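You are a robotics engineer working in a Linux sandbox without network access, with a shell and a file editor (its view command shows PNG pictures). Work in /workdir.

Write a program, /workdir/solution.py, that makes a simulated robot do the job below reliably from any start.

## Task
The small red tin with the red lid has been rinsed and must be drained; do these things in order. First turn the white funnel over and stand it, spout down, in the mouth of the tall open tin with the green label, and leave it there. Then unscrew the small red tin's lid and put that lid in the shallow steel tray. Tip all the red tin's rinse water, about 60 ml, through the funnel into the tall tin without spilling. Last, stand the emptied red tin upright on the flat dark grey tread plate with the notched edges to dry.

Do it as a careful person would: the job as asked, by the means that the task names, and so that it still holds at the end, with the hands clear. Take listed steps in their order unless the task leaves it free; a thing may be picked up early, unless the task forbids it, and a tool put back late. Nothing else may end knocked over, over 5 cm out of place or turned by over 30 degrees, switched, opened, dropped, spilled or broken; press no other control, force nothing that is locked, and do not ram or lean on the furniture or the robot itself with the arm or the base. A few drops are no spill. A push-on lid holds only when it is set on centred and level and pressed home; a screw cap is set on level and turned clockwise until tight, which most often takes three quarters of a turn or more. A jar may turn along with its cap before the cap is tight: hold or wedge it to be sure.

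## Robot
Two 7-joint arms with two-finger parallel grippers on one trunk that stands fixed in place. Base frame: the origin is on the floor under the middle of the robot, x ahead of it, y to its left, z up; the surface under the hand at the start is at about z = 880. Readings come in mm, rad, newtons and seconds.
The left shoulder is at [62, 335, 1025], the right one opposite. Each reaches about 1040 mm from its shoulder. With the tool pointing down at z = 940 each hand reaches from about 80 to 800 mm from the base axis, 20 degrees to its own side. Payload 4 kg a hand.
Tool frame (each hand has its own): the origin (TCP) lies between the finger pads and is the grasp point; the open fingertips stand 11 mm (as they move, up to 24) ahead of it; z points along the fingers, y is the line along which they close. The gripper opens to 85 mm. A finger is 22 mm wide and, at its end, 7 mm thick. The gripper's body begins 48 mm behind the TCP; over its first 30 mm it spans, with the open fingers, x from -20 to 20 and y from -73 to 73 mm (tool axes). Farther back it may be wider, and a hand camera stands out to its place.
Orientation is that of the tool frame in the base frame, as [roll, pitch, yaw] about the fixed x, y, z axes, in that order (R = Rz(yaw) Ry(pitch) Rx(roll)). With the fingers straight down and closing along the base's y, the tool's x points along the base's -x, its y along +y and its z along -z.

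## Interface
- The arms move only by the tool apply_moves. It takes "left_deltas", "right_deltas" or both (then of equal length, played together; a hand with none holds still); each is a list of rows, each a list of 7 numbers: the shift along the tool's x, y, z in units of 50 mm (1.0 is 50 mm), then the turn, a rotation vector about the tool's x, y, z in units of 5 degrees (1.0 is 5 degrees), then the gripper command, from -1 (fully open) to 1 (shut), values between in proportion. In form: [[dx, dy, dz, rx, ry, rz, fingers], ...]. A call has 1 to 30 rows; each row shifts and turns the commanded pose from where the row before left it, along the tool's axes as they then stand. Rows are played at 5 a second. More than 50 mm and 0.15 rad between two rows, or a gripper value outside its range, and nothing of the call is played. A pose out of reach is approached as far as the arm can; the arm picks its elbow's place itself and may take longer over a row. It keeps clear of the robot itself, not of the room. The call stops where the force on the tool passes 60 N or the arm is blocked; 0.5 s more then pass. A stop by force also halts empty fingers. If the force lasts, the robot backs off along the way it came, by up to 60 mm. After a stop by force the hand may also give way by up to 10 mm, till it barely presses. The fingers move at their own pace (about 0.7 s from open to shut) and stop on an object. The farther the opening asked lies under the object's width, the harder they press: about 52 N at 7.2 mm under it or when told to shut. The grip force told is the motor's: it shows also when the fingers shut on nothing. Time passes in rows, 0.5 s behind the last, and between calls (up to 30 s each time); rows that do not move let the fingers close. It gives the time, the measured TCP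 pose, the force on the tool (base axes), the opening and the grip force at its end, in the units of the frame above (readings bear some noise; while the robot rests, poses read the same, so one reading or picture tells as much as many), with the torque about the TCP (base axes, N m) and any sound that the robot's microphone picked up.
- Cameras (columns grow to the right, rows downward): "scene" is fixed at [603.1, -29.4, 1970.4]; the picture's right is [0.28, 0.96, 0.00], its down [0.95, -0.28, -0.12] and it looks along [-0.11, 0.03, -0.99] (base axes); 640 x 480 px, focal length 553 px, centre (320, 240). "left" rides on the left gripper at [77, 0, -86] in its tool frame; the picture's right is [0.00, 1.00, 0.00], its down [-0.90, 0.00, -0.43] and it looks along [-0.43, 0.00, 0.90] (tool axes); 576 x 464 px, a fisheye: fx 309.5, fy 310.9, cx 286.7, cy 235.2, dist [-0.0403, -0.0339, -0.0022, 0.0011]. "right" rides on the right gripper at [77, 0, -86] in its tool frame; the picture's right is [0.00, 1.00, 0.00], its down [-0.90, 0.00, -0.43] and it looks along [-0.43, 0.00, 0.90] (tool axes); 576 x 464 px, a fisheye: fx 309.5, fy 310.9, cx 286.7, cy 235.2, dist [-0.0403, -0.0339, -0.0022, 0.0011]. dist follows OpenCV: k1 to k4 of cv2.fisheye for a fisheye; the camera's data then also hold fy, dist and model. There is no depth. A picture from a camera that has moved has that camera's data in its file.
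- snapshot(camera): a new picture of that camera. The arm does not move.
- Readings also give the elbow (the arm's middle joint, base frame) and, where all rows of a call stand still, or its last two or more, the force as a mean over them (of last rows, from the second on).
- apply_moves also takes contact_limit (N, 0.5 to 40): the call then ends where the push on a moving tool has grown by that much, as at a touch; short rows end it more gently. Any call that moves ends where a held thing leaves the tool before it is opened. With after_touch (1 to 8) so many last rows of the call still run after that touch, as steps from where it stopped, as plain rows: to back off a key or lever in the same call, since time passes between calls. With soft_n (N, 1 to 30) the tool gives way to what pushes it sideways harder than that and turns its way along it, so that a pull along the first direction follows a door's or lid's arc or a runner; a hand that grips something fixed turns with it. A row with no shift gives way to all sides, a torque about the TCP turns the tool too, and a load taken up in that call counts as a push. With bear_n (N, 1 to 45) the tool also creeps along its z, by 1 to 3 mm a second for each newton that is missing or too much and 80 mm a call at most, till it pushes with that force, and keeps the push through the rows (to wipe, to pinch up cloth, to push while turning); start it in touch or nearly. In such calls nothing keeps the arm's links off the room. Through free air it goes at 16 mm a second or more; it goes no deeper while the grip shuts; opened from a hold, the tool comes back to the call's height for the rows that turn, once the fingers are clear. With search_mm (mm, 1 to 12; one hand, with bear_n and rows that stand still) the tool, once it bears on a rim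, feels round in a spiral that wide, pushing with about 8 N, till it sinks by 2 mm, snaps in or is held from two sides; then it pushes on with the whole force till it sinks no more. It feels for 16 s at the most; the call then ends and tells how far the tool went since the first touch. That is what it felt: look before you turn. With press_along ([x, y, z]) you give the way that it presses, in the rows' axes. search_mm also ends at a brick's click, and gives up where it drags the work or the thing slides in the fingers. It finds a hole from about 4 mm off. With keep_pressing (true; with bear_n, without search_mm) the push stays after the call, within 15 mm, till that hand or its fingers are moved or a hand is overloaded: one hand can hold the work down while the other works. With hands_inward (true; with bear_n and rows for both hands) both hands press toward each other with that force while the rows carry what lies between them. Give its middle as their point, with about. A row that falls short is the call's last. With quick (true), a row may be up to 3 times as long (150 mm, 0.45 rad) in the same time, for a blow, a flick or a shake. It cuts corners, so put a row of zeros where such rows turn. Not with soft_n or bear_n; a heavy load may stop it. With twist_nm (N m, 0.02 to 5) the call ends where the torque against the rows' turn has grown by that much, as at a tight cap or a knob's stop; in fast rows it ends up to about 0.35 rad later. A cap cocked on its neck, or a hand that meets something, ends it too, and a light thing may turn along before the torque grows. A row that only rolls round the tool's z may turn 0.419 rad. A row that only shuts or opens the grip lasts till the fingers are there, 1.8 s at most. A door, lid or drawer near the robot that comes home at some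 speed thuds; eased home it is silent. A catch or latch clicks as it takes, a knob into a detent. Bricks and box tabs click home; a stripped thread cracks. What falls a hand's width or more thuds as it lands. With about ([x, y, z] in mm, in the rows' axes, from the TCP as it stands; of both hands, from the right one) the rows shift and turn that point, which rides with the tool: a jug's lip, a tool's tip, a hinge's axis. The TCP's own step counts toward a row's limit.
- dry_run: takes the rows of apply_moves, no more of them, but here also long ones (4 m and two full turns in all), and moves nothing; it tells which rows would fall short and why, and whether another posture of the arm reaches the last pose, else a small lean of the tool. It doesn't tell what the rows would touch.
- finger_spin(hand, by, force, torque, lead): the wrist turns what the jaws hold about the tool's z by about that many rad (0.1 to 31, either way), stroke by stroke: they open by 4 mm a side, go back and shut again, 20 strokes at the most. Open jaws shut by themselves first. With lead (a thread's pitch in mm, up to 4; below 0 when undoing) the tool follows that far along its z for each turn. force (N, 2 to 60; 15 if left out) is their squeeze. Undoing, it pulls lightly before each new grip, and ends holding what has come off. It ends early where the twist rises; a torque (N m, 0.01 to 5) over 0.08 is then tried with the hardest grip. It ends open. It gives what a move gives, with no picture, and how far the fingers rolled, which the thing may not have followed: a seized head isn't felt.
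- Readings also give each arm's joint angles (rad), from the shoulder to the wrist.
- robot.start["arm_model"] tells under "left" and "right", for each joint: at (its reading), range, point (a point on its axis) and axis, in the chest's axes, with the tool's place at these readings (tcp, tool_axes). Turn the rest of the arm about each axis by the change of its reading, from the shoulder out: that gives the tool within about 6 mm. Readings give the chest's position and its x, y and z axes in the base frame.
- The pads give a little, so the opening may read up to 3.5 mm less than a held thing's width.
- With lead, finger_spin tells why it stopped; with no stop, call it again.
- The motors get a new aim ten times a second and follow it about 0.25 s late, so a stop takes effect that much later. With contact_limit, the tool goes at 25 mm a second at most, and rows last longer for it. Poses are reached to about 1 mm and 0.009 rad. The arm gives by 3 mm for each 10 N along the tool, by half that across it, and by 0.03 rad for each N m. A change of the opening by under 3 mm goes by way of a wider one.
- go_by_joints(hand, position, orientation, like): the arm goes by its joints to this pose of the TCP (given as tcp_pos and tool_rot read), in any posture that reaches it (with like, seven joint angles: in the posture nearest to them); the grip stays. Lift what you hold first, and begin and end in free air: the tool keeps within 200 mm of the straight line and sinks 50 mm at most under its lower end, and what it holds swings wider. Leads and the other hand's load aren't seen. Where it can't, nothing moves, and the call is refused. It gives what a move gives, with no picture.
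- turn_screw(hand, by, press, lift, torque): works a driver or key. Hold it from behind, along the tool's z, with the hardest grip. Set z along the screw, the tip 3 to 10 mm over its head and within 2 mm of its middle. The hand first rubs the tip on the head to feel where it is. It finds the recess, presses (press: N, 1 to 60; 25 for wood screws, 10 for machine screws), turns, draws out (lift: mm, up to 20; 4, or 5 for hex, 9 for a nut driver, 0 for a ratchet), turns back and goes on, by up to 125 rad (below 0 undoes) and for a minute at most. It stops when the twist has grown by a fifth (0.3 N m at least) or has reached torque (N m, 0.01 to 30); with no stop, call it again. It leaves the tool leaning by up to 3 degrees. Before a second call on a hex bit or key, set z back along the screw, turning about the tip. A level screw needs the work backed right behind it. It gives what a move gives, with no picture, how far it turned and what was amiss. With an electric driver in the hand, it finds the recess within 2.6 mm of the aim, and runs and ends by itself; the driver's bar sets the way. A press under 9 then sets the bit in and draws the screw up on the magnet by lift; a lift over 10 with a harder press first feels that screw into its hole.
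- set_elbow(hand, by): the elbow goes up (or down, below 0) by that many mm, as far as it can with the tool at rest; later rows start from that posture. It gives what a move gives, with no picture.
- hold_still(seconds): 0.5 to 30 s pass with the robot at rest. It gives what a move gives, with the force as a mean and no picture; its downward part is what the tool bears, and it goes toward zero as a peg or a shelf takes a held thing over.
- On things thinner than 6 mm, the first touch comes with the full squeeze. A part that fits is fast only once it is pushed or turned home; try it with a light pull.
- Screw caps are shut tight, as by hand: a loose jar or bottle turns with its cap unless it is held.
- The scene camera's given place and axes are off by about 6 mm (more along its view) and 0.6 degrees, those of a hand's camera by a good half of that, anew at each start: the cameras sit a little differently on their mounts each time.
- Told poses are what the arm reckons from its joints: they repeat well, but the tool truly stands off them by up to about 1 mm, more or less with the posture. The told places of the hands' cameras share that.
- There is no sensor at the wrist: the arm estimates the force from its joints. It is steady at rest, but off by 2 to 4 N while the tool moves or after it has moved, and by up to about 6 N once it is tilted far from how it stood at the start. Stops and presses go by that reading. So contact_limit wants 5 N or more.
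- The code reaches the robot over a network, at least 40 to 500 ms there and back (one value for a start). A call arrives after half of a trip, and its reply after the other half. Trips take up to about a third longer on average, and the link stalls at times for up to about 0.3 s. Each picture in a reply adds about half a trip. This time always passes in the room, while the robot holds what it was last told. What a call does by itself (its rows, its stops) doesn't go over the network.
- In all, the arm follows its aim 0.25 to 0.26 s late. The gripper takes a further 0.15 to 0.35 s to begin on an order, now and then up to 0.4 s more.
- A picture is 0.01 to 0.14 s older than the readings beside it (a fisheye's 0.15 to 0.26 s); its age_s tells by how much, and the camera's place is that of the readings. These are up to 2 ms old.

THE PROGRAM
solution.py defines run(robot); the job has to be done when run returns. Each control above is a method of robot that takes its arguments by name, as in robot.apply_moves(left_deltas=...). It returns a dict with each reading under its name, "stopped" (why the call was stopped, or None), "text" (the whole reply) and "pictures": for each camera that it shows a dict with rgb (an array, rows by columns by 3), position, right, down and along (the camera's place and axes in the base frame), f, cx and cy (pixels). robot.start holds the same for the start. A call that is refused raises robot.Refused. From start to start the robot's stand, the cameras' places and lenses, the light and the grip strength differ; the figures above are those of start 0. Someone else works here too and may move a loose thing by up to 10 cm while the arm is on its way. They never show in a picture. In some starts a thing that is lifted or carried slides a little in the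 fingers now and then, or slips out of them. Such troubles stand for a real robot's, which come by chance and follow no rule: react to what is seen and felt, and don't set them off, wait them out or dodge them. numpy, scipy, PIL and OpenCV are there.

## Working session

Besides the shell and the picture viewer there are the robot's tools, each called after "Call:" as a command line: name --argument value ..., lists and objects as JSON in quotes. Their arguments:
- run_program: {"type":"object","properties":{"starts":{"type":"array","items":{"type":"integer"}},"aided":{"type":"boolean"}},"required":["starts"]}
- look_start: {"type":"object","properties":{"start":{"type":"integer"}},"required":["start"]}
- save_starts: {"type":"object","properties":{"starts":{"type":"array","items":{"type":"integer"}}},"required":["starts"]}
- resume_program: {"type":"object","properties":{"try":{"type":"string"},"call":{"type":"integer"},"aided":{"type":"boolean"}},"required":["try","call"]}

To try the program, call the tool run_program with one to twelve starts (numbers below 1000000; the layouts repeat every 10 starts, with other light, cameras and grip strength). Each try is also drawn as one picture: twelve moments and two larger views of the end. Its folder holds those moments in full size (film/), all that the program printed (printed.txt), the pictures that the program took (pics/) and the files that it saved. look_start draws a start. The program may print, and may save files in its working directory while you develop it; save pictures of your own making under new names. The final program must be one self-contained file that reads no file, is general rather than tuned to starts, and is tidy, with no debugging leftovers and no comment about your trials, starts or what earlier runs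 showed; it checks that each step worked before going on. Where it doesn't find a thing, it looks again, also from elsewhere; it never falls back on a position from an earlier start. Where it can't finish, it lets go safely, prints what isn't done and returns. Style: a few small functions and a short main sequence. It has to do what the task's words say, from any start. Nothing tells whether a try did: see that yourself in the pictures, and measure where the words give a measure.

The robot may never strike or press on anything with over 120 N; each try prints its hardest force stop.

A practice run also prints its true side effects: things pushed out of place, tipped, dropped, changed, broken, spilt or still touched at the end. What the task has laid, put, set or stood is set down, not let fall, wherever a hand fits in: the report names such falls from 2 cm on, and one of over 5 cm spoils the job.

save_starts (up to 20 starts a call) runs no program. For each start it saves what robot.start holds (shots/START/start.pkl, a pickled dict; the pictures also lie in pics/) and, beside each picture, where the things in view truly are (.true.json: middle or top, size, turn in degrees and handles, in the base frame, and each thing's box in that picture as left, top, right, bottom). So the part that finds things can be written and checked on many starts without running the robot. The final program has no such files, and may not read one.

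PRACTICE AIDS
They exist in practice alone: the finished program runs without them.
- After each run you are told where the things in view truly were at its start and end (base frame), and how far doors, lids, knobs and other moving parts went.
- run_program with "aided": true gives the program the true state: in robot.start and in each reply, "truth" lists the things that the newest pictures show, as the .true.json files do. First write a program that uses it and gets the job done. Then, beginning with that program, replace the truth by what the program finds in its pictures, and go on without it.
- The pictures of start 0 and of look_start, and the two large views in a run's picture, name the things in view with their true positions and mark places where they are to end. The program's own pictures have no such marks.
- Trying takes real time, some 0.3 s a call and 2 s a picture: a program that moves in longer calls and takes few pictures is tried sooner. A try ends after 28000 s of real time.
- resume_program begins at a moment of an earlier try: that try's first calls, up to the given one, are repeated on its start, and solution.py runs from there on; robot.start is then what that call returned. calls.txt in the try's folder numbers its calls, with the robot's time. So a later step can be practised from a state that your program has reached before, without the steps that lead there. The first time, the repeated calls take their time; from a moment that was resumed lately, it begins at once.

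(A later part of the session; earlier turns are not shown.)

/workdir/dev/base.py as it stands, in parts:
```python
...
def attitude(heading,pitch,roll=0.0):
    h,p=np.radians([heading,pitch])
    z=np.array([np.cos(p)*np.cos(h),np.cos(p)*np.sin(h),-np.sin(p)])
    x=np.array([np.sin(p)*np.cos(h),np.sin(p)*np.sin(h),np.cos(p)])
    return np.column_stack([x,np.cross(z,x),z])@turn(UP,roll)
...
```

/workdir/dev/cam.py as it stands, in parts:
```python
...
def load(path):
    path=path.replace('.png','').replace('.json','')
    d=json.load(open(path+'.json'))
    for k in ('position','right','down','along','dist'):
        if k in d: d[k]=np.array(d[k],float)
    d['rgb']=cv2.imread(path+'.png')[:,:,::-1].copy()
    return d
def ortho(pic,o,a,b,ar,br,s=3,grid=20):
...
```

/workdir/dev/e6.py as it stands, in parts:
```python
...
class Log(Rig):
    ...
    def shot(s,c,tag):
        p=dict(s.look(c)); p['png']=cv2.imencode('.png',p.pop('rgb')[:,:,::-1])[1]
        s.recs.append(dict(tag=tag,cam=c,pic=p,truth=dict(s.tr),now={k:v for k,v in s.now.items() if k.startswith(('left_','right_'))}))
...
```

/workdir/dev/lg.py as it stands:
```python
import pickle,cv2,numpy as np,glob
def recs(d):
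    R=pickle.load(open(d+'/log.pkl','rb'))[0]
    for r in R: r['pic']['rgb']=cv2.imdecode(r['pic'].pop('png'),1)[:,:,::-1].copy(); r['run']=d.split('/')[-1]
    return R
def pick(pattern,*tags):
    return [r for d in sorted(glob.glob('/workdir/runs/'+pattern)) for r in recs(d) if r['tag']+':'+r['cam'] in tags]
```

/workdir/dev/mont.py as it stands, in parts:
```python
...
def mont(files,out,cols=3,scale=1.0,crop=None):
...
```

View /tmp/a.png

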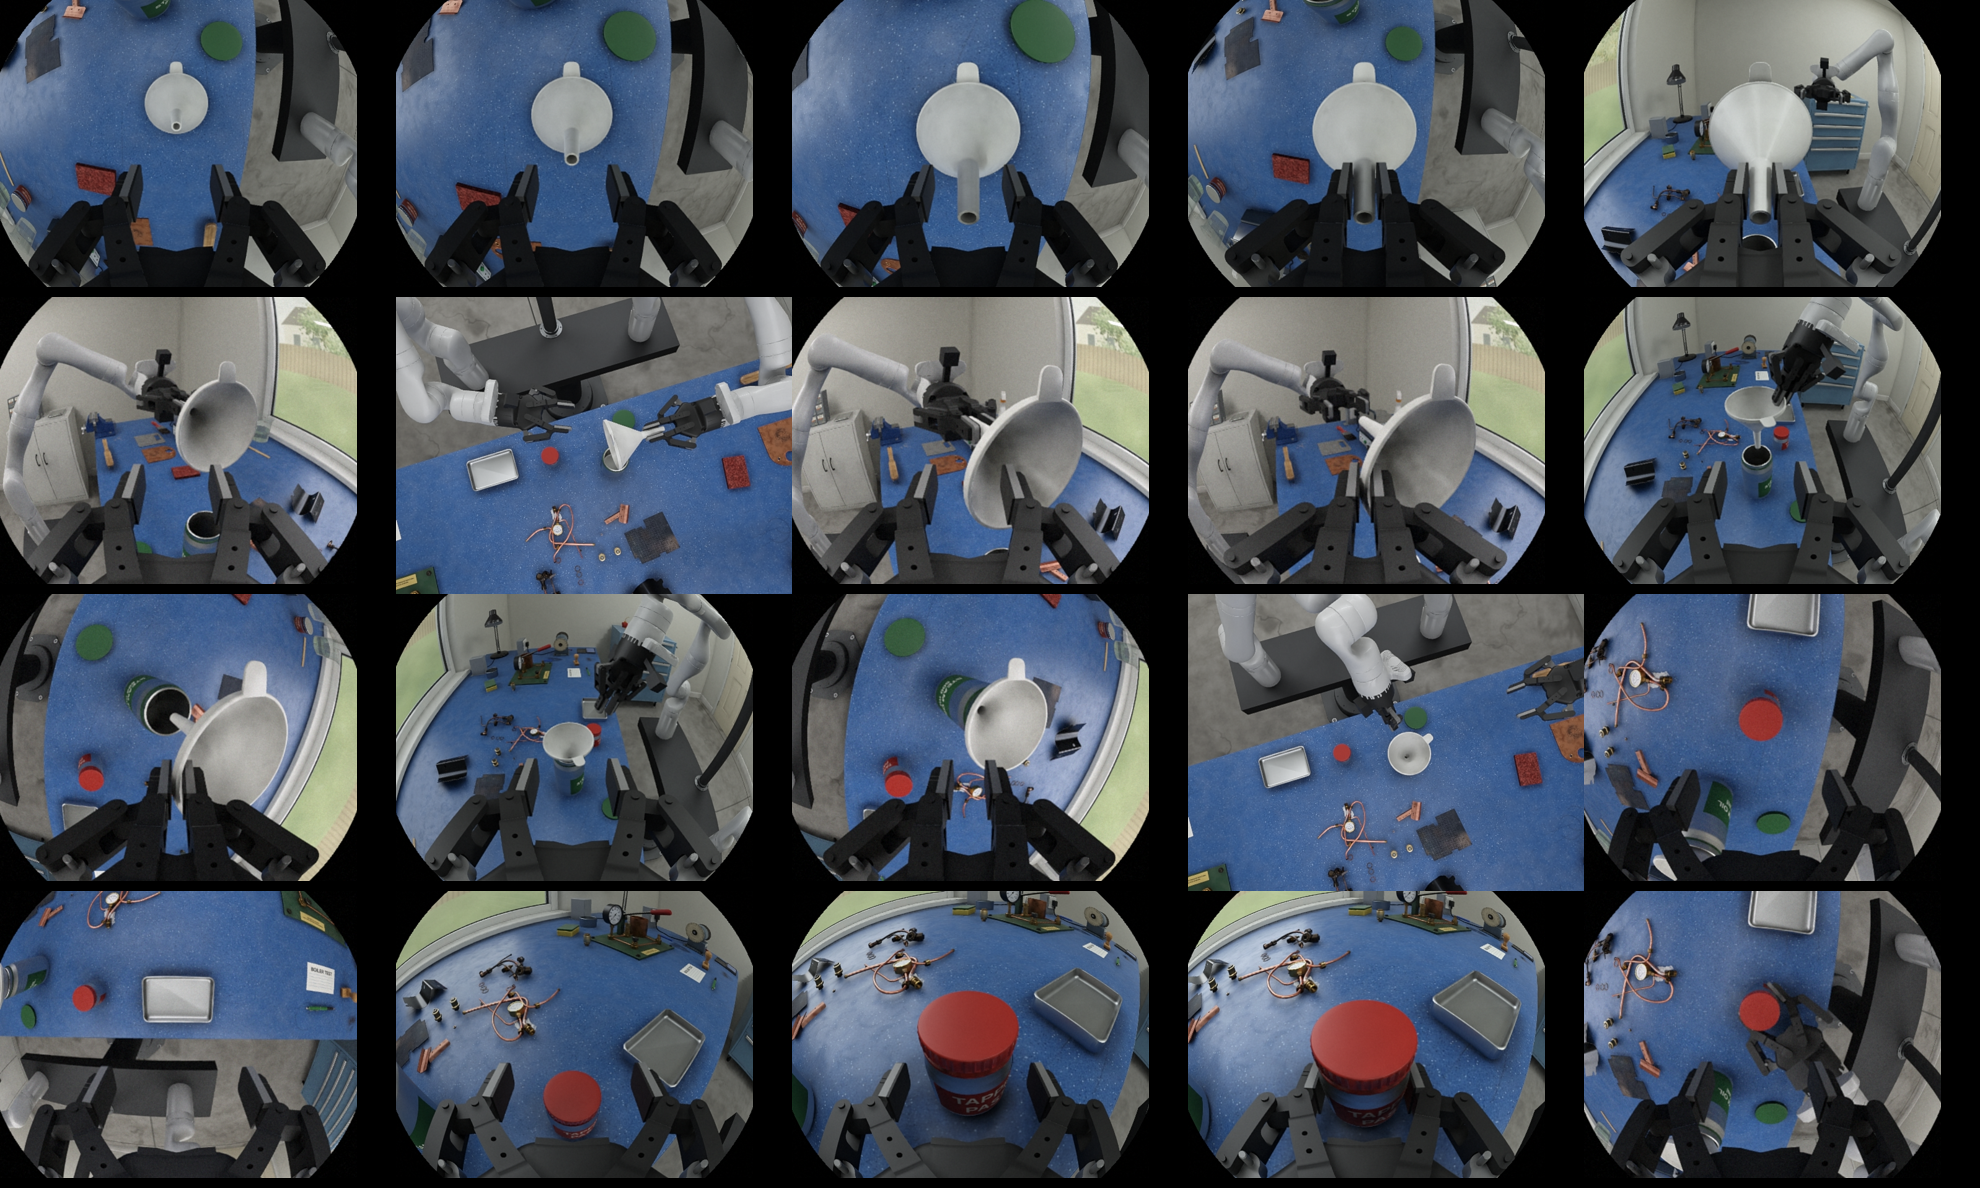

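View /tmp/b.png

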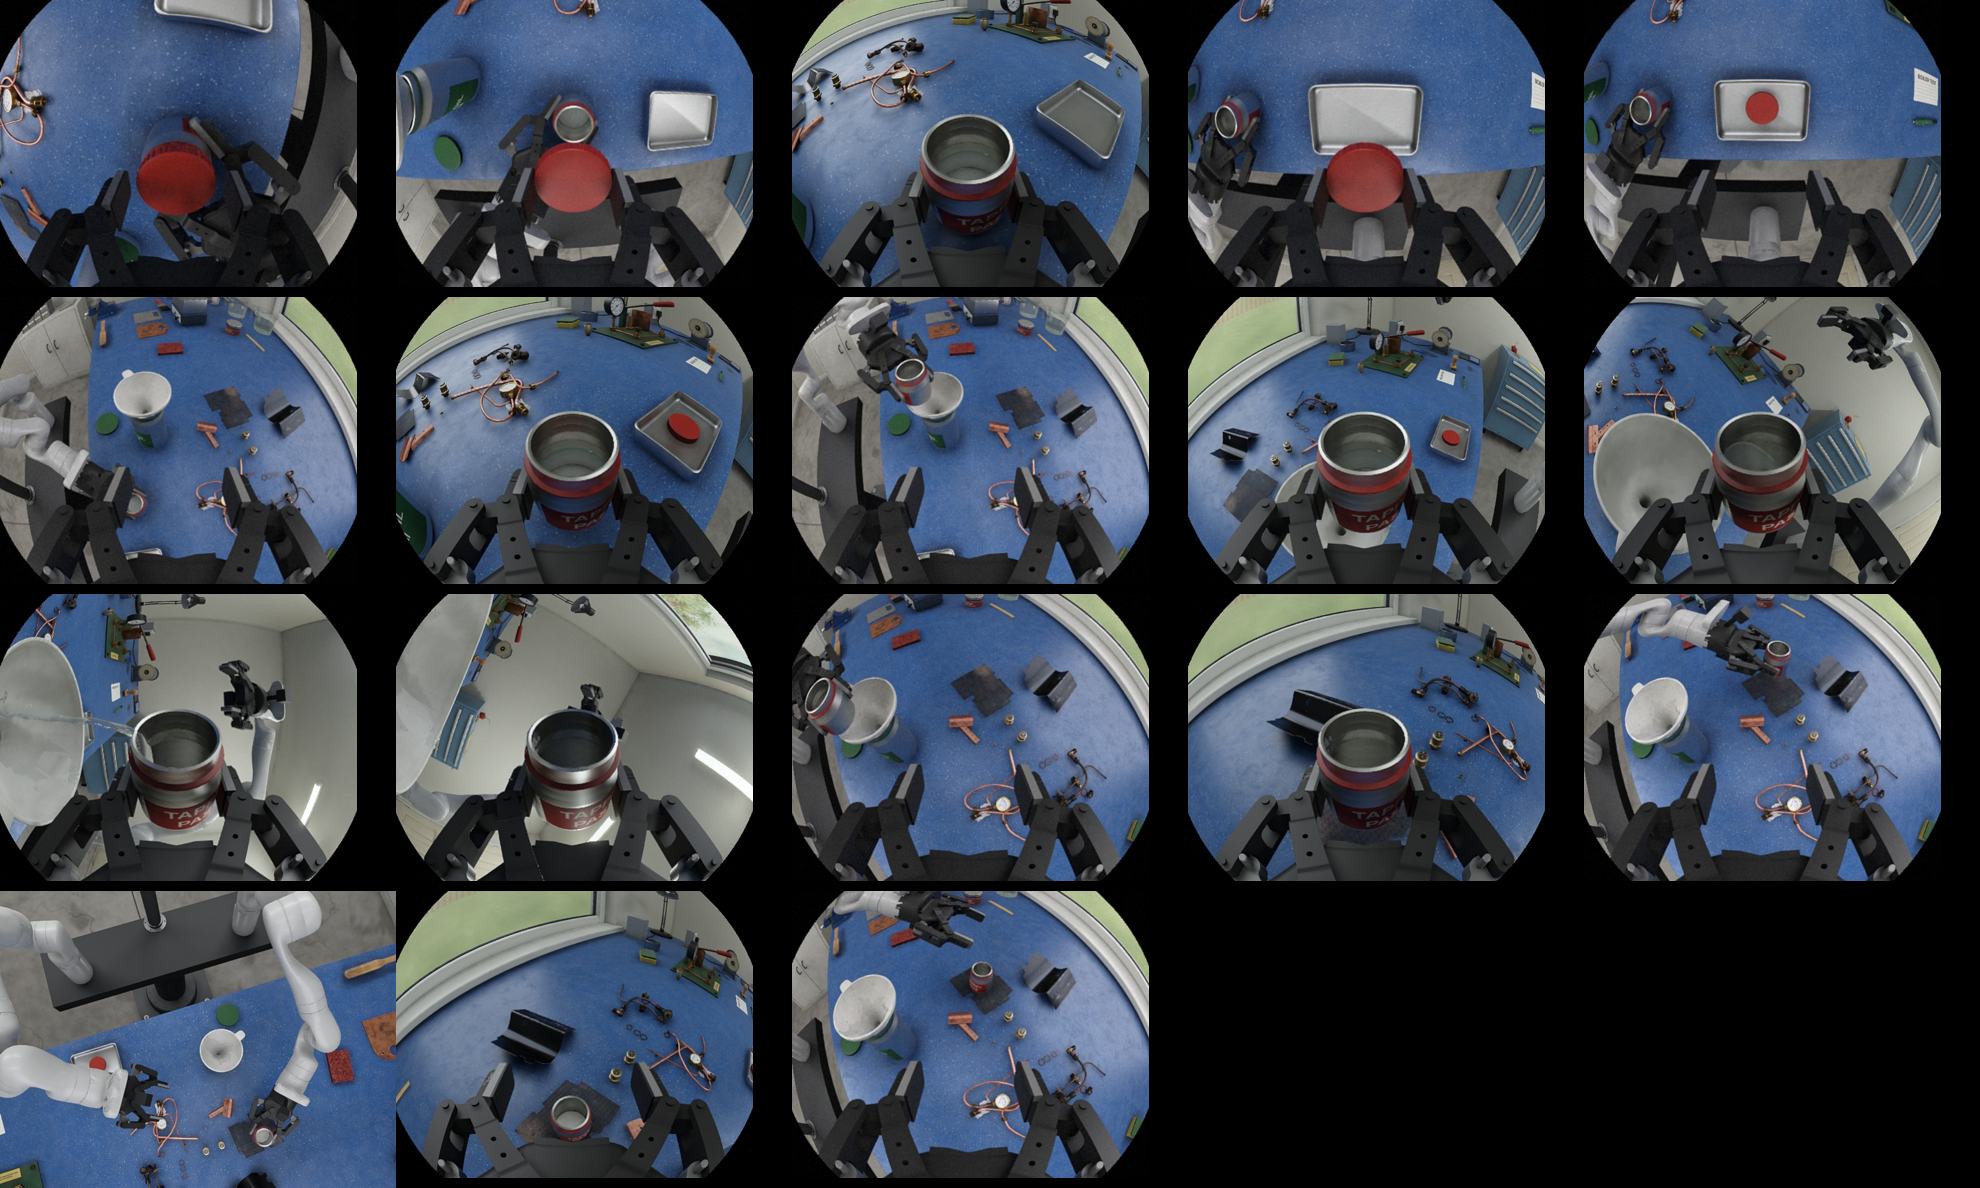

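View /tmp/c.png

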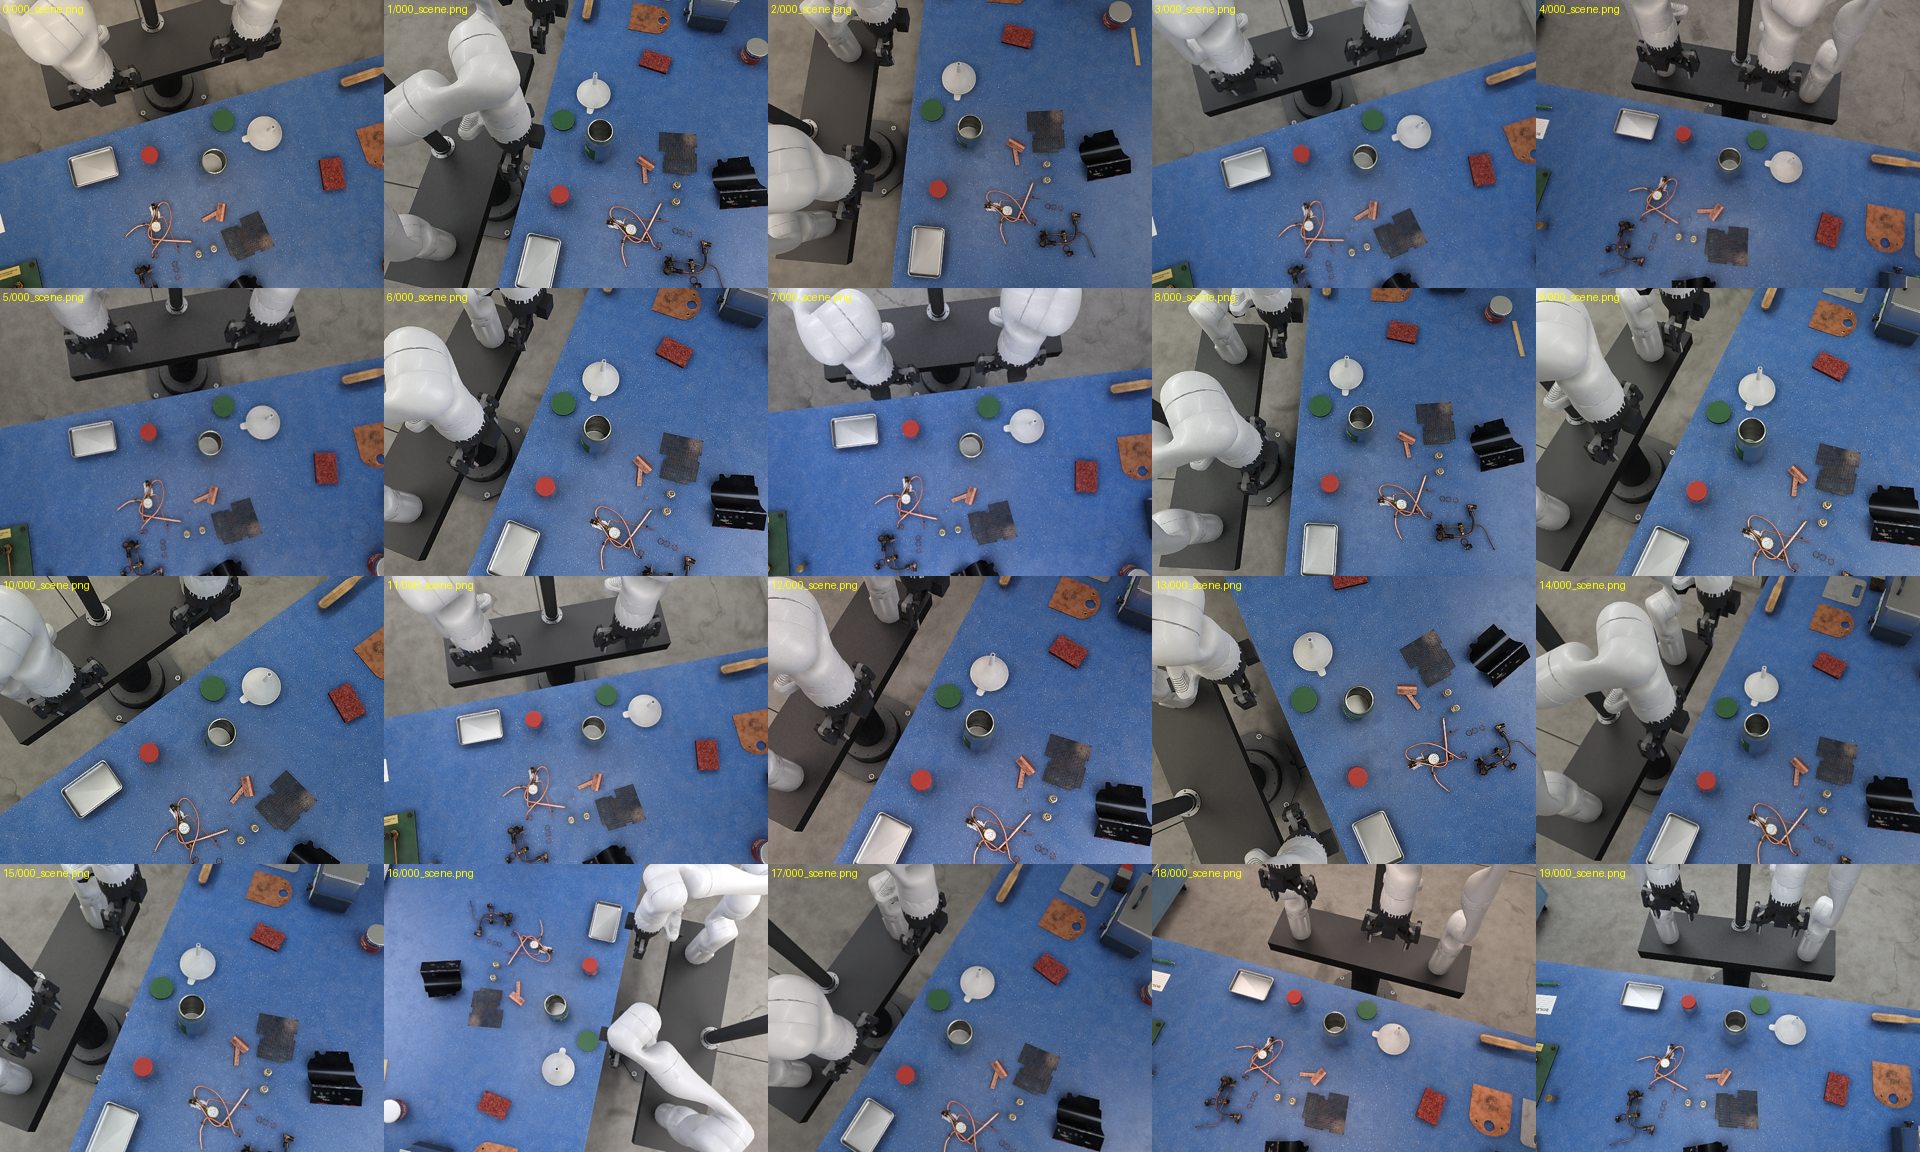

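```bash
cd /workdir/dev; cat > v2.py <<'E'
from lg import *; from mont import mont; from cam import *
R=pick('00[78]_start*','plate_watch:right','f_watch:right')
ims=[]
for r in R[:16]:
    c=r['truth']['plate']['centre']
    ims.append(ortho(r['pic'],[c[0],c[1],885],[1,0,0],[0,1,0],(-120,120),(-120,120),1.3,0))
import json
for i in range(0,20):
    for cam in ['scene'] if i<12 else ['left']:
        p=load(f'/workdir/shots/{i}/pics/000_{cam}'); T=json.load(open(f'/workdir/shots/{i}/pics/000_scene.true.json'))['things']
        c=[t for t in T if t['name']=='tread plate'][0]['centre']
        ims.append(ortho(p,[c[0],c[1],885],[1,0,0],[0,1,0],(-120,120),(-120,120),1.3,0))
mont(ims,'/tmp/a.png',6,1)
E
python v2.py; python -c "import cv2,scipy,numpy;print(cv2.__version__,scipy.__version__,numpy.__version__)"; python ev.py ../runs/00[789]_start* ../runs/010_start5 | cut -c1-260 | grep -v STOP
```

```text
4.12.0 1.16.1 2.3.5
== ../runs/007_start1 done
31 apply_moves 57.3 funnel ([499.0, 60.0, 1020.0], 109.0, 180) -> ([496.0, 59.0, 1019.0], 109.0, 180) held [] d 3 [] 50.0 21.8
106 apply_moves 205.8 red ([746.0, 97.0, 920.0], -90.0, 8) -> ([743.0, 102.0, 918.0], -90.0, 1) held [] d 6 [] 85.1 64.4
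== ../runs/007_start2 done
4 apply_moves 8.6 funnel ([500.0, 190.0, 942.0], -90.0, 0) -> ([543.0, 211.0, 942.0], -91.0, 0) held [] d 48 [] 50.3 85.3
5 snapshot 8.6 funnel ([543.0, 211.0, 942.0], -91.0, 0) -> ([559.0, 219.0, 942.0], -91.0, 0) held [] d 18 [] 50.3 85.3
== ../runs/007_start3 done
== ../runs/007_start4 done
== ../runs/007_start5 done
84 apply_moves 172.5 red ([471.0, -180.0, 914.0], -87.0, 0) -> ([473.0, -183.0, 914.0], -91.0, 0) held ['left'] d 30 [array([-21.,   0.,  19.])] 53.2 64.4
87 apply_moves 178.4 funnel ([544.0, 9.0, 1019.0], 111.0, 177) -> ([604.0, 79.0, 1008.0], 112.0, 153) held [] d 93 [] 53.2 64.4
87 apply_moves 178.4 tall ([550.0, 0.0, 959.0], -90.0, 0) -> ([582.0, 39.0, 964.0], -84.0, 35) held [] d 51 [] 53.2 64.4
88 snapshot 178.4 funnel ([604.0, 79.0, 1008.0], 112.0, 153) -> ([660.0, 163.0, 910.0], 117.0, 115) held [] d 141 [] 53.2 64.4
88 snapshot 178.4 tall ([582.0, 39.0, 964.0], -84.0, 35) -> ([614.0, 86.0, 920.0], -36.0, 90) held [] d 72 [] 53.2 64.4
89 snapshot 178.4 funnel ([660.0, 163.0, 910.0], 117.0, 115) -> ([665.0, 156.0, 909.0], 124.0, 112) held [] d 9 [] 53.2 64.4
90 apply_moves 182.6 funnel ([665.0, 156.0, 909.0], 124.0, 112) -> ([659.0, 160.0, 906.0], 123.0, 111) held [] d 8 [] 53.2 64.4
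90 apply_moves 182.6 tall ([615.0, 85.0, 919.0], -36.0, 90) -> ([618.0, 83.0, 919.0], -36.0, 90) held [] d 4 [] 53.2 64.4
== ../runs/007_start6 done
97 apply_moves 190.9 red ([528.0, 39.0, 1176.0], -30.0, 125) -> ([519.0, 38.0, 1136.0], -105.0, 3) held ['left'] d 4 [array([ 1.,  1., -1.])] 53.5 64.5
== ../runs/008_start10 tin lost over funnel
86 apply_moves 153.1 red ([471.0, -130.0, 944.0], -87.0, 3) -> ([499.0, -129.0, 914.0], -84.0, 0) held ['left'] d 144 [array([-118.,  -20.,   77.])] 0.0 63.9
== ../runs/008_start11 refused it found no way there; nothing moved
4 apply_moves 7.8 funnel ([450.0, 240.0, 942.0], -90.0, 0) -> ([450.0, 282.0, 943.0], -91.0, 0) held [] d 42 [] 50.4 85.2
5 snapshot 7.8 funnel ([450.0, 282.0, 943.0], -91.0, 0) -> ([450.0, 303.0, 942.0], -92.0, 0) held [] d 21 [] 50.4 85.2
== ../runs/008_start12 done
== ../runs/008_start13 done
== ../runs/008_start14 done
31 apply_moves 58.5 funnel ([496.0, 62.0, 1022.0], 109.0, 178) -> ([495.0, 59.0, 1019.0], 108.0, 177) held [] d 4 [] 50.0 21.6
== ../runs/008_start7 done
31 apply_moves 64.2 funnel ([498.0, 59.0, 1021.0], 112.0, 179) -> ([495.0, 59.0, 1019.0], 112.0, 179) held [] d 4 [] 50.0 21.6
== ../runs/008_start8 done
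75 apply_moves 144.7 lid ([470.0, -179.0, 1061.0], -130.0, 0) -> ([451.0, -369.0, 1037.0], -128.0, 1) held ['right'] d 3 [array([ 0., -0., 13.])] 53.5 52.4
87 apply_moves 162.2 red ([468.0, -178.0, 1145.0], -85.0, 0) -> ([521.0, -15.0, 1135.0], -105.0, 3) held ['left'] d 4 [array([2., 0., 1.])] 53.5 64.0
97 apply_moves 182.5 red ([528.0, -10.0, 1176.0], -28.0, 125) -> ([516.0, -4.0, 1139.0], -105.0, 8) held ['left'] d 10 [array([  1.,  -0., -10.])] 53.5 64.0
100 apply_moves 187.3 red ([516.0, -4.0, 1139.0], -105.0, 8) -> ([790.0, 55.0, 1002.0], -91.0, 10) held ['left'] d 5 [array([  0.,  -0., -15.])] 53.5 64.0
106 apply_moves 193.3 red ([788.0, 55.0, 920.0], -90.0, 10) -> ([793.0, 52.0, 918.0], -90.0, 1) held [] d 6 [] 85.2 64.0
== ../runs/008_start9 doneTraceback (most recent call last):
  File "/workdir/dev/ev.py", line 23, in <module>
    for d in sys.argv[1:]: show(d)
                           ~~~~^^^
  File "/workdir/dev/ev.py", line 4, in show
    recs,ev,res=pickle.load(open(d+'/log.pkl','rb'))
                            ~~~~^^^^^^^^^^^^^^^^^^^
FileNotFoundError: [Errno 2] No such file or directory: '../runs/009_start10/log.pkl'
```

View /tmp/a.png

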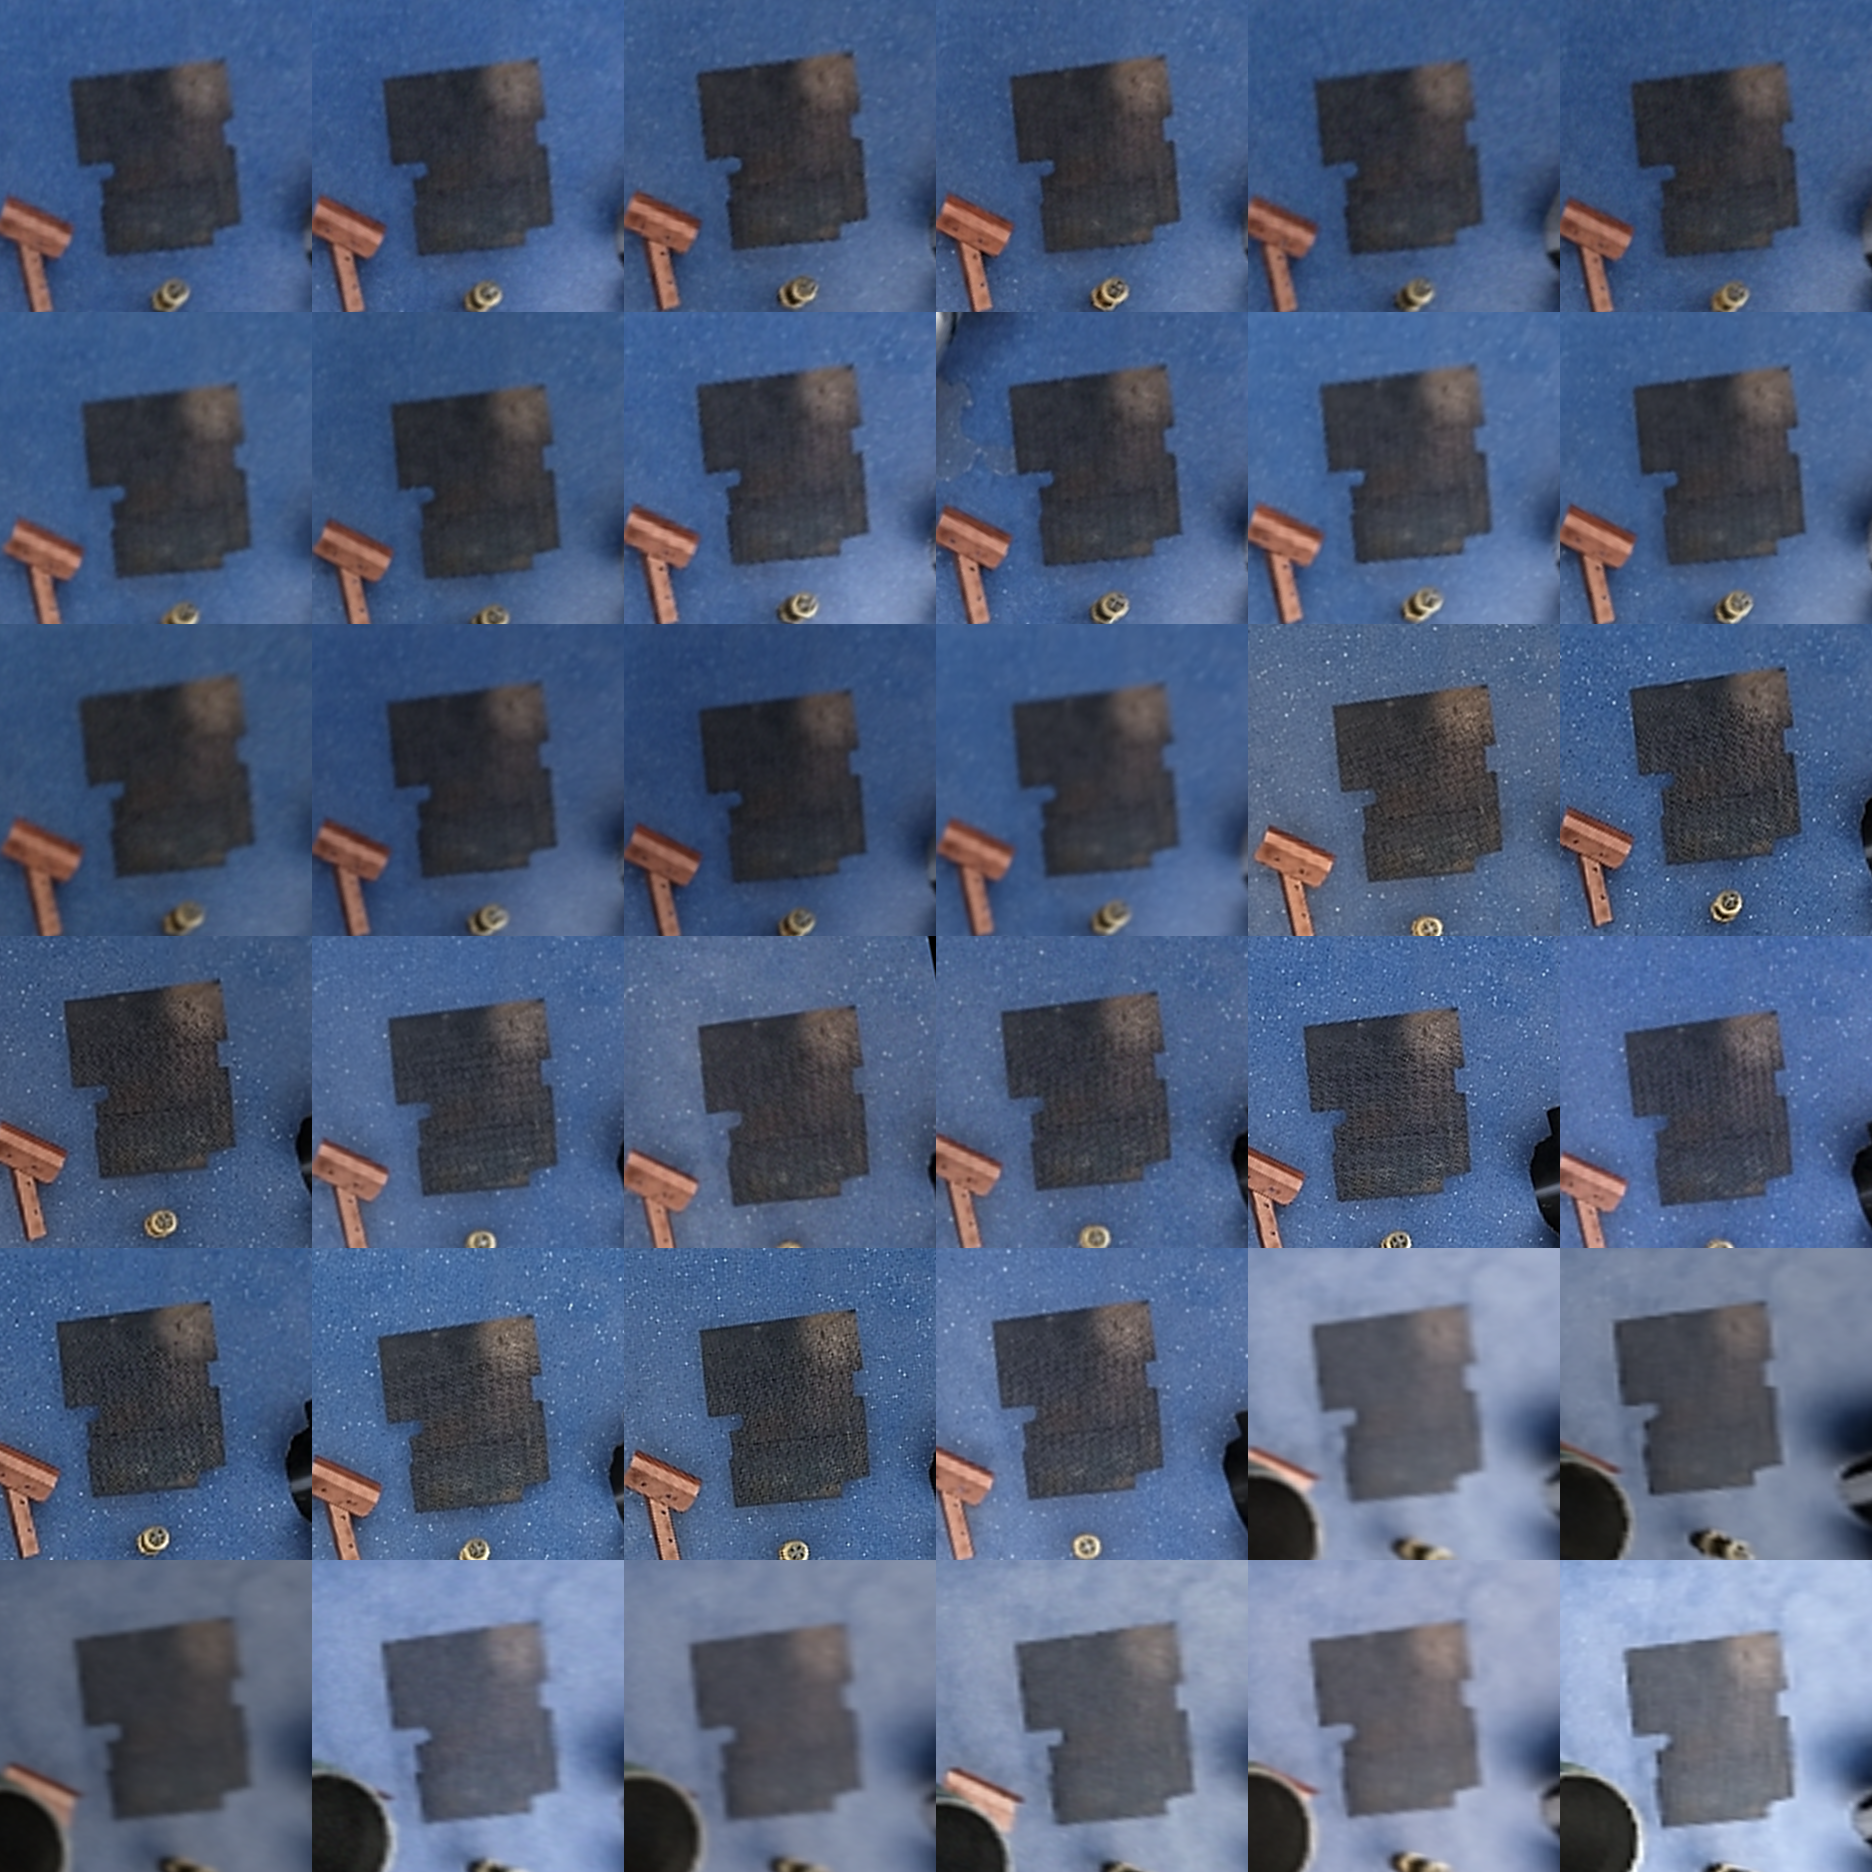

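```bash
cd /workdir/dev; mkdir -p src; cat > src/a_geometry.py <<'E'
"""Drains the small red tin through the funnel into the tall tin.

Poses are 4 x 4 matrices in the base frame; lengths are in mm, angles in degrees.
"""
from dataclasses import dataclass

import cv2
import numpy as np
from scipy.optimize import least_squares
from scipy.spatial.transform import Rotation

BENCH = 880.0
X, Y, Z = np.eye(3)
inv = np.linalg.inv


class Failed(Exception):
    """A step cannot be finished."""


# ---------------------------------------------------------------- geometry

def frame(place=(0, 0, 0), axes=np.eye(3)):
    pose = np.eye(4)
    pose[:3, :3], pose[:3, 3] = axes, place
    return pose


def shift(x=0.0, y=0.0, z=0.0):
    return frame((x, y, z))


def turn(axis, degrees):
    return frame(axes=Rotation.from_rotvec(axis * degrees, degrees=True).as_matrix())


def aim(place, heading, pitch=90):
    """The tool at a place, pointing along a heading and pitched down, camera side up."""
    return frame(place) @ turn(Z, heading) @ turn(Y, 90 + pitch) @ turn(Z, 180)


def apply(pose, points):
    return np.asarray(points) @ np.swapaxes(pose[..., :3, :3], -1, -2) + pose[..., None, :3, 3]


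def at(pose, height=None):
    """The origin of a pose, or the point at a height above the bench in line with it."""
    return pose[:3, 3].copy() if height is None else np.append(pose[:2, 3], BENCH + height)


def gap(a, b):
    return np.linalg.norm(at(a) - at(b))


def angle(u, v):
    return np.degrees(np.arctan2(np.linalg.norm(np.cross(u, v)), u @ v))


def tilt(pose):
    return angle(pose[:3, 2], Z)


def bearing(vector):
    return np.degrees(np.arctan2(vector[1], vector[0]))


def ring(radius, height, count=48):
    a = np.linspace(0, 2 * np.pi, count, endpoint=False)
    return np.column_stack([radius * np.cos(a), radius * np.sin(a), np.full(count, height)])


def polygon(corners, height, count=48):
    """Evenly spaced points round a polygon."""
    corners = np.array(corners + corners[:1], float)
    run = np.r_[0, np.cumsum(np.linalg.norm(np.diff(corners, axis=0), axis=1))]
    spots = np.linspace(0, run[-1], count, endpoint=False)
    return np.column_stack([*(np.interp(spots, run, c) for c in corners.T), np.full(count, height)])

E
cat > src/b_vision.py <<'E'

# ---------------------------------------------------------------- seeing

def ramp(value, low, high):
    return np.clip((value - low) / (high - low), 0, 1)


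class Picture:
    """A picture, the camera that took it, and how red, white, grey or blue each pixel is."""

    def __init__(self, shot, mount=np.eye(4)):
        self.lens = {k: v for k, v in shot.items() if k != "rgb"}
        axes = Rotation.from_matrix(np.column_stack([shot["right"], shot["down"], shot["along"]]))
        self.camera = frame(shot["position"], axes.as_matrix()) @ mount
        self.rgb = cv2.GaussianBlur(np.asarray(shot["rgb"], np.float32), (0, 0), 0.7)
        r, g, b = cv2.split(self.rgb + 6)
        blueness = np.log(b / r)
        grey = ramp(blueness, 0.55, 0.3) * ramp(np.abs(np.log(g / r) - blueness / 2), 0.3, 0.15)
        grey *= ramp(g, 8, 12)
        self.tone = {"red": ramp(r / np.maximum(g, b), 1.3, 1.8), "grey": grey,
                     "light": grey * ramp(g, 70, 110), "dark": grey * ramp(g, 140, 100),
                     "blue": ramp(blueness, 0.25, 0.5)}

    def pixels(self, points):
        lens = self.lens
        x, y, z = np.moveaxis((points - self.camera[:3, 3]) @ self.camera[:3, :3], -1, 0)
        if "dist" in lens:
            off_axis = np.hypot(x, y) + 1e-9
            t = np.arctan2(off_axis, z)
            scale = t * np.polyval([*lens["dist"][::-1], 1], np.minimum(t, 1.3) ** 2) / off_axis
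        else:
            scale = 1 / np.maximum(z, 1)
        return np.stack([lens["cx"] + lens["f"] * x * scale,
                         lens["cy"] + lens.get("fy", lens["f"]) * y * scale], -1)

    def read(self, pixels, tone=None):
        image = self.rgb if tone is None else self.tone[tone]
        return cv2.remap(image, pixels.astype(np.float32), None, cv2.INTER_LINEAR)


@dataclass
class Shape:
    """A thing's look: closed edges, and points on it that show a certain tone."""
    name: str
    edges: np.ndarray
    face: np.ndarray
    tone: str
    rest: float = BENCH

    def fill(self, picture, poses):
        return picture.read(picture.pixels(apply(poses, self.face)), self.tone).mean(-1)

    def score(self, picture, poses, reach):
        """0 to 1 for each pose: the face has its tone, and the colour jumps across the edges."""
        on = picture.pixels(apply(poses, self.edges.reshape(-1, 3)))
        loops = on.reshape(len(poses), *self.edges.shape[:2], 2)
        along = (np.roll(loops, 1, 2) - np.roll(loops, -1, 2)).reshape(on.shape)
        across = along[..., ::-1] * (reach, -reach) / (np.linalg.norm(along, axis=-1, keepdims=True) + 1e-6)
        a, b = picture.read(on + across), picture.read(on - across)
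        jump = np.linalg.norm(a - b, axis=-1) / (np.linalg.norm(a + b, axis=-1) / 2 + 40)
        return (jump / (jump + 0.12)).mean(-1) * ramp(self.fill(picture, poses), 0.1, 0.7)


def disc(radius, height):
    return np.vstack([ring(radius * k, height, 8) for k in (0.3, 0.6, 0.85)])


TRAY_OUTLINE = [(-50, -70), (-45, -75), (45, -75), (50, -70), (50, 70), (45, 75), (-45, 75), (-50, 70)]
PLATE_OUTLINE = [(-65, 62), (52, 77), (58, 31), (52, 28), (53, 11), (61, 10), (66, -53), (45, -56),
                 (46, -68), (-38, -76), (-42, -16), (-33, -9), (-58, -4)]

FUNNEL = Shape("funnel", np.array([ring(57.5, 1.5)]), disc(57.5, 1.5), "light")
TALL_TIN = Shape("tall tin", np.array([ring(32, 158), ring(35, 158)]), disc(32, 158), "grey")
LID = Shape("red lid", np.array([ring(26.5, 10)]), disc(26.5, 10), "red", BENCH + 61)
OPEN_TIN = Shape("red tin", np.array([ring(21.5, 68), ring(24, 68)]), disc(21.5, 68), "grey")
TRAY = Shape("steel tray", np.array([polygon(TRAY_OUTLINE, 22)]), disc(50, 22), "light")
PLATE = Shape("tread plate", np.array([polygon(PLATE_OUTLINE, 5, 72)]), disc(50, 5), "dark")


def motions(steps):
    """Poses from rows of three shifts and a rotation vector."""
    poses = np.tile(np.eye(4), (len(steps), 1, 1))
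    poses[:, :3, :3] = Rotation.from_rotvec(steps[:, 3:], degrees=True).as_matrix()
    poses[:, :3, 3] = steps[:, :3]
    return poses


def fit(picture, shape, guess, spread, pivot=None):
    """The best (score, pose) near a guess; spread is along and about the pivot's axes."""
    pivot = guess if pivot is None else pivot
    random = np.random.default_rng(0)
    steps = random.normal(size=(2000, 6)) * spread
    for reach in (6, 5, 4, 3, 2.5, 2, 1.5, 1.5, 1.2, 1.2, 1.2, 1.2):
        poses = pivot @ motions(steps) @ inv(pivot) @ guess
        scores = shape.score(picture, poses, reach)
        best = steps[np.argsort(-scores)[:30]]
        pairs = random.integers(30, size=(3, 500))
        steps = np.vstack([best, best[pairs[0]] + 0.6 * (best[pairs[1]] - best[pairs[2]])])
    return scores.max(), poses[scores.argmax()]


def search(picture, shape, middle, span):
    """The best (score, pose) of a thing that stands within span of a place on the bench."""
    offsets = np.arange(-span, span + 1, 8.0)
    places = np.stack(np.meshgrid(middle[0] + offsets, middle[1] + offsets, shape.rest), -1).reshape(-1, 3)
    poses = motions(np.pad(places, ((0, 0), (0, 3))))
    beyond = picture.read(picture.pixels(apply(poses, shape.edges[-1, ::4] * (1.3, 1.3, 1))), shape.tone)
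    promise = shape.fill(picture, poses) - 0.7 * beyond.mean(-1)
    found = []
    for _ in range(4):
        k = promise.argmax()
        found.append(fit(picture, shape, poses[k], (6, 6, 0, 0, 0, 120 * (shape in (TRAY, PLATE)))))
        promise[np.linalg.norm(places - places[k], axis=1) < 50] = -1
    return max(found, key=lambda f: f[0])


def bench_matches(a, b, middle):
    """Pairs of bench points where two pictures put the same patch of speckles."""
    offsets = np.arange(-250.0, 250.0)
    grid = np.stack(np.meshgrid(middle[0] + offsets, middle[1] + offsets, BENCH), -1)[:, :, 0]
    (first, blue), (second, also_blue) = (
        (p.read(p.pixels(grid))[..., 0], p.read(p.pixels(grid), "blue")) for p in (a, b))
    first, second = (cv2.GaussianBlur(v, (0, 0), 0.8) - cv2.GaussianBlur(v, (0, 0), 3) for v in (first, second))
    bare = cv2.erode(np.minimum(blue, also_blue), np.ones((56, 56))) > 0.2
    pairs = []
    for row, col in np.argwhere(bare[40:-40:20, 40:-40:20]) * 20 + 40:
        likeness = cv2.matchTemplate(second[row - 40:row + 41, col - 40:col + 41],
                                     first[row - 22:row + 23, col - 22:col + 23], cv2.TM_CCOEFF_NORMED)
        _, peak, _, (dx, dy) = cv2.minMaxLoc(likeness)
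        if peak > 0.45:
            pairs.append((grid[row, col], grid[row + dy - 18, col + dx - 18]))
    return np.array(pairs).reshape(-1, 2, 3)


def calibrate(pictures, middle):
    """The correction to a hand camera's mount under which its pictures of the bench agree."""
    links = [(a, b, bench_matches(a, b, middle)) for k, a in enumerate(pictures) for b in pictures[:k]]

    def landing(picture, points, mount):
        camera = picture.camera @ mount
        rays = apply(inv(picture.camera), points) @ camera[:3, :3].T
        return camera[:2, 3] + rays[:, :2] * (BENCH - camera[2, 3]) / rays[:, 2:]

    def misfit(step):
        mount = motions(step[None])[0]
        apart = [(landing(a, m[:, 0], mount) - landing(b, m[:, 1], mount)).ravel() for a, b, m in links]
        return np.concatenate([*apart, step / (4, 4, 4, 0.4, 0.4, 0.4)])

    rough = least_squares(misfit, np.zeros(6), loss="soft_l1").x
    return motions(least_squares(misfit, rough, loss="cauchy").x[None])[0]

E
sed -i 's/^@dataclass$/@dataclass(eq=False)/' src/b_vision.py
cat src/a_geometry.py src/b_vision.py > P.py
cat > t1.py <<'E'
from lg import *; from P import *; import cam,time,glob,pickle
import base
print(np.abs(aim((0,0,0),-40,22)[:3,:3]-base.attitude(-40,22)).max())
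M={}
for d in sorted(glob.glob('/workdir/runs/00[78]_start*')):
    R=recs(d); 
    for h,tags,mid in (('left',['f_hover','f_mid','f_lifted'],(550,200)),('right',['r_hover','tray_high','lid_in'],(550,-250))):
        sh=[cam.load(d+'/pics/000_'+h)]+[[r['pic'] for r in R if r['tag']==t and r['cam']==h][:1] for t in tags]
        sh=[sh[0]]+[s[0] for s in sh[1:] if s]
        P=[Picture(s) for s in sh]
        t=time.time()
        n=[len(bench_matches(a,b,mid)) for k,a in enumerate(P) for b in P[:k]]
        m=calibrate(P,mid); M[d.split('/')[-1],h]=m
        print(d[-11:],h,n,m[:3,3].round(1),Rotation.from_matrix(m[:3,:3]).as_rotvec(degrees=True).round(2),'%.1f'%(time.time()-t))
pickle.dump(M,open('mounts.pkl','wb'))
E
python t1.py
```

```text
2.220446049250313e-16
/007_start1 left [97, 79, 129, 56, 120, 97] [  1.9  -2.5 -10.2] [-0.18  0.1  -0.03] 1.3
/007_start1 right [68, 102, 72, 83, 58, 118] [0.4 1.5 1.2] [ 0.2  -0.07 -0.17] 1.1
/007_start2 left [123, 84, 105, 59, 84, 98] [ 2.2 -0.3 -6.9] [ 0.08 -0.08  0.06] 1.0
/007_start2 right [77, 79, 99, 59, 75, 112] [-1.1  0.5 -4. ] [-0.48 -0.03  0.07] 1.0
/007_start3 left [75, 60, 96, 43, 91, 74] [  5.4   0.2 -11.6] [-0.09 -0.17  0.05] 1.0
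/007_start3 right [22, 61, 70, 46, 58, 116] [ 1.8 -0.1 -4.5] [ 0.17 -0.12 -0.32] 0.9
/007_start4 left [119, 83, 124, 74, 120, 91] [-0.1  2.1 -4.3] [-0.16  0.31 -0.08] 1.0
/007_start4 right [52, 102, 75, 88, 61, 125] [-5.  -1.5  1.5] [ 0.4  -0.34 -0.45] 1.0
/007_start5 left [79, 43, 107, 27, 87, 67] [ 2.5 -3.2  2.4] [0.01 0.31 0.13] 1.0
/007_start5 right [59, 82, 97, 51, 77, 113] [-1.  -0.2  4.3] [-0.46  0.16 -0.15] 1.0
/007_start6 left [68, 50, 106, 36, 93, 81] [  0.2   0.1 -14.6] [-0.05 -0.08  0.04] 1.2
/007_start6 right [68, 91, 69, 83, 56, 111] [0.  1.1 2.7] [-0.21 -0.12  0.21] 0.9
008_start10 left [94, 84, 124, 55, 97, 91] [4.8 5.5 4.2] [ 0.3   0.44 -0.08] 1.0
008_start10 right [36, 82, 72, 62, 58, 112] [ 2.8 -5.1  5.4] [ 0.11 -0.82 -0.13] 0.9
008_start11 left [128, 87, 115, 88, 119, 111] [-0.5  0.   1.6] [-0.27 -0.68  0.7 ] 1.1
008_start11 right [] [0. 0. 0.] [0. 0. 0.] 0.0
008_start12 left [95, 72, 106, 46, 82, 63] [4.2 1.3 1.9] [ 0.05 -0.45  0.32] 0.9
008_start12 right [69, 78, 95, 56, 74, 112] [-1.   1.5 -5.9] [-0.08 -0.14 -0.36] 1.0
008_start13 left [80, 57, 94, 46, 93, 68] [-2.   1.1 -7.4] [-0.17 -0.23  0.02] 0.9
008_start13 right [43, 75, 65, 61, 53, 110] [ -1.6  -0.5 -11.7] [-0.21 -0.5   0.12] 0.8
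008_start14 left [135, 101, 126, 75, 116, 91] [-0.4 -1.6 10.4] [ 0.04 -0.11  0.2 ] 1.1
008_start14 right [53, 104, 73, 84, 63, 120] [-3.4 -2.1  1.4] [-0.21 -0.23 -0.03] 0.9
/008_start7 left [147, 126, 169, 87, 141, 132] [2.8 0.7 1. ] [-0.2   0.05 -0.  ] 1.2
/008_start7 right [65, 113, 68, 88, 54, 120] [ 3.7  0.  -3.9] [-0.05  0.01 -0.22] 0.9
/008_start8 left [107, 72, 112, 58, 96, 78] [ 2.9 -2.3 -2.6] [-0.11 -0.11 -0.02] 1.0
/008_start8 right [96, 83, 99, 61, 78, 112] [2.5 1.  2.9] [-0.27 -0.37 -0.06] 1.0
/008_start9 left [38, 20, 62, 8, 59, 40] [ 2.1  1.2 -0.2] [-0.41  0.32 -0.03] 0.6
/008_start9 right [56, 89, 67, 80, 55, 112] [ 3.7 -0.7 -2.6] [-0.34 -0.02 -0.27] 0.9
```

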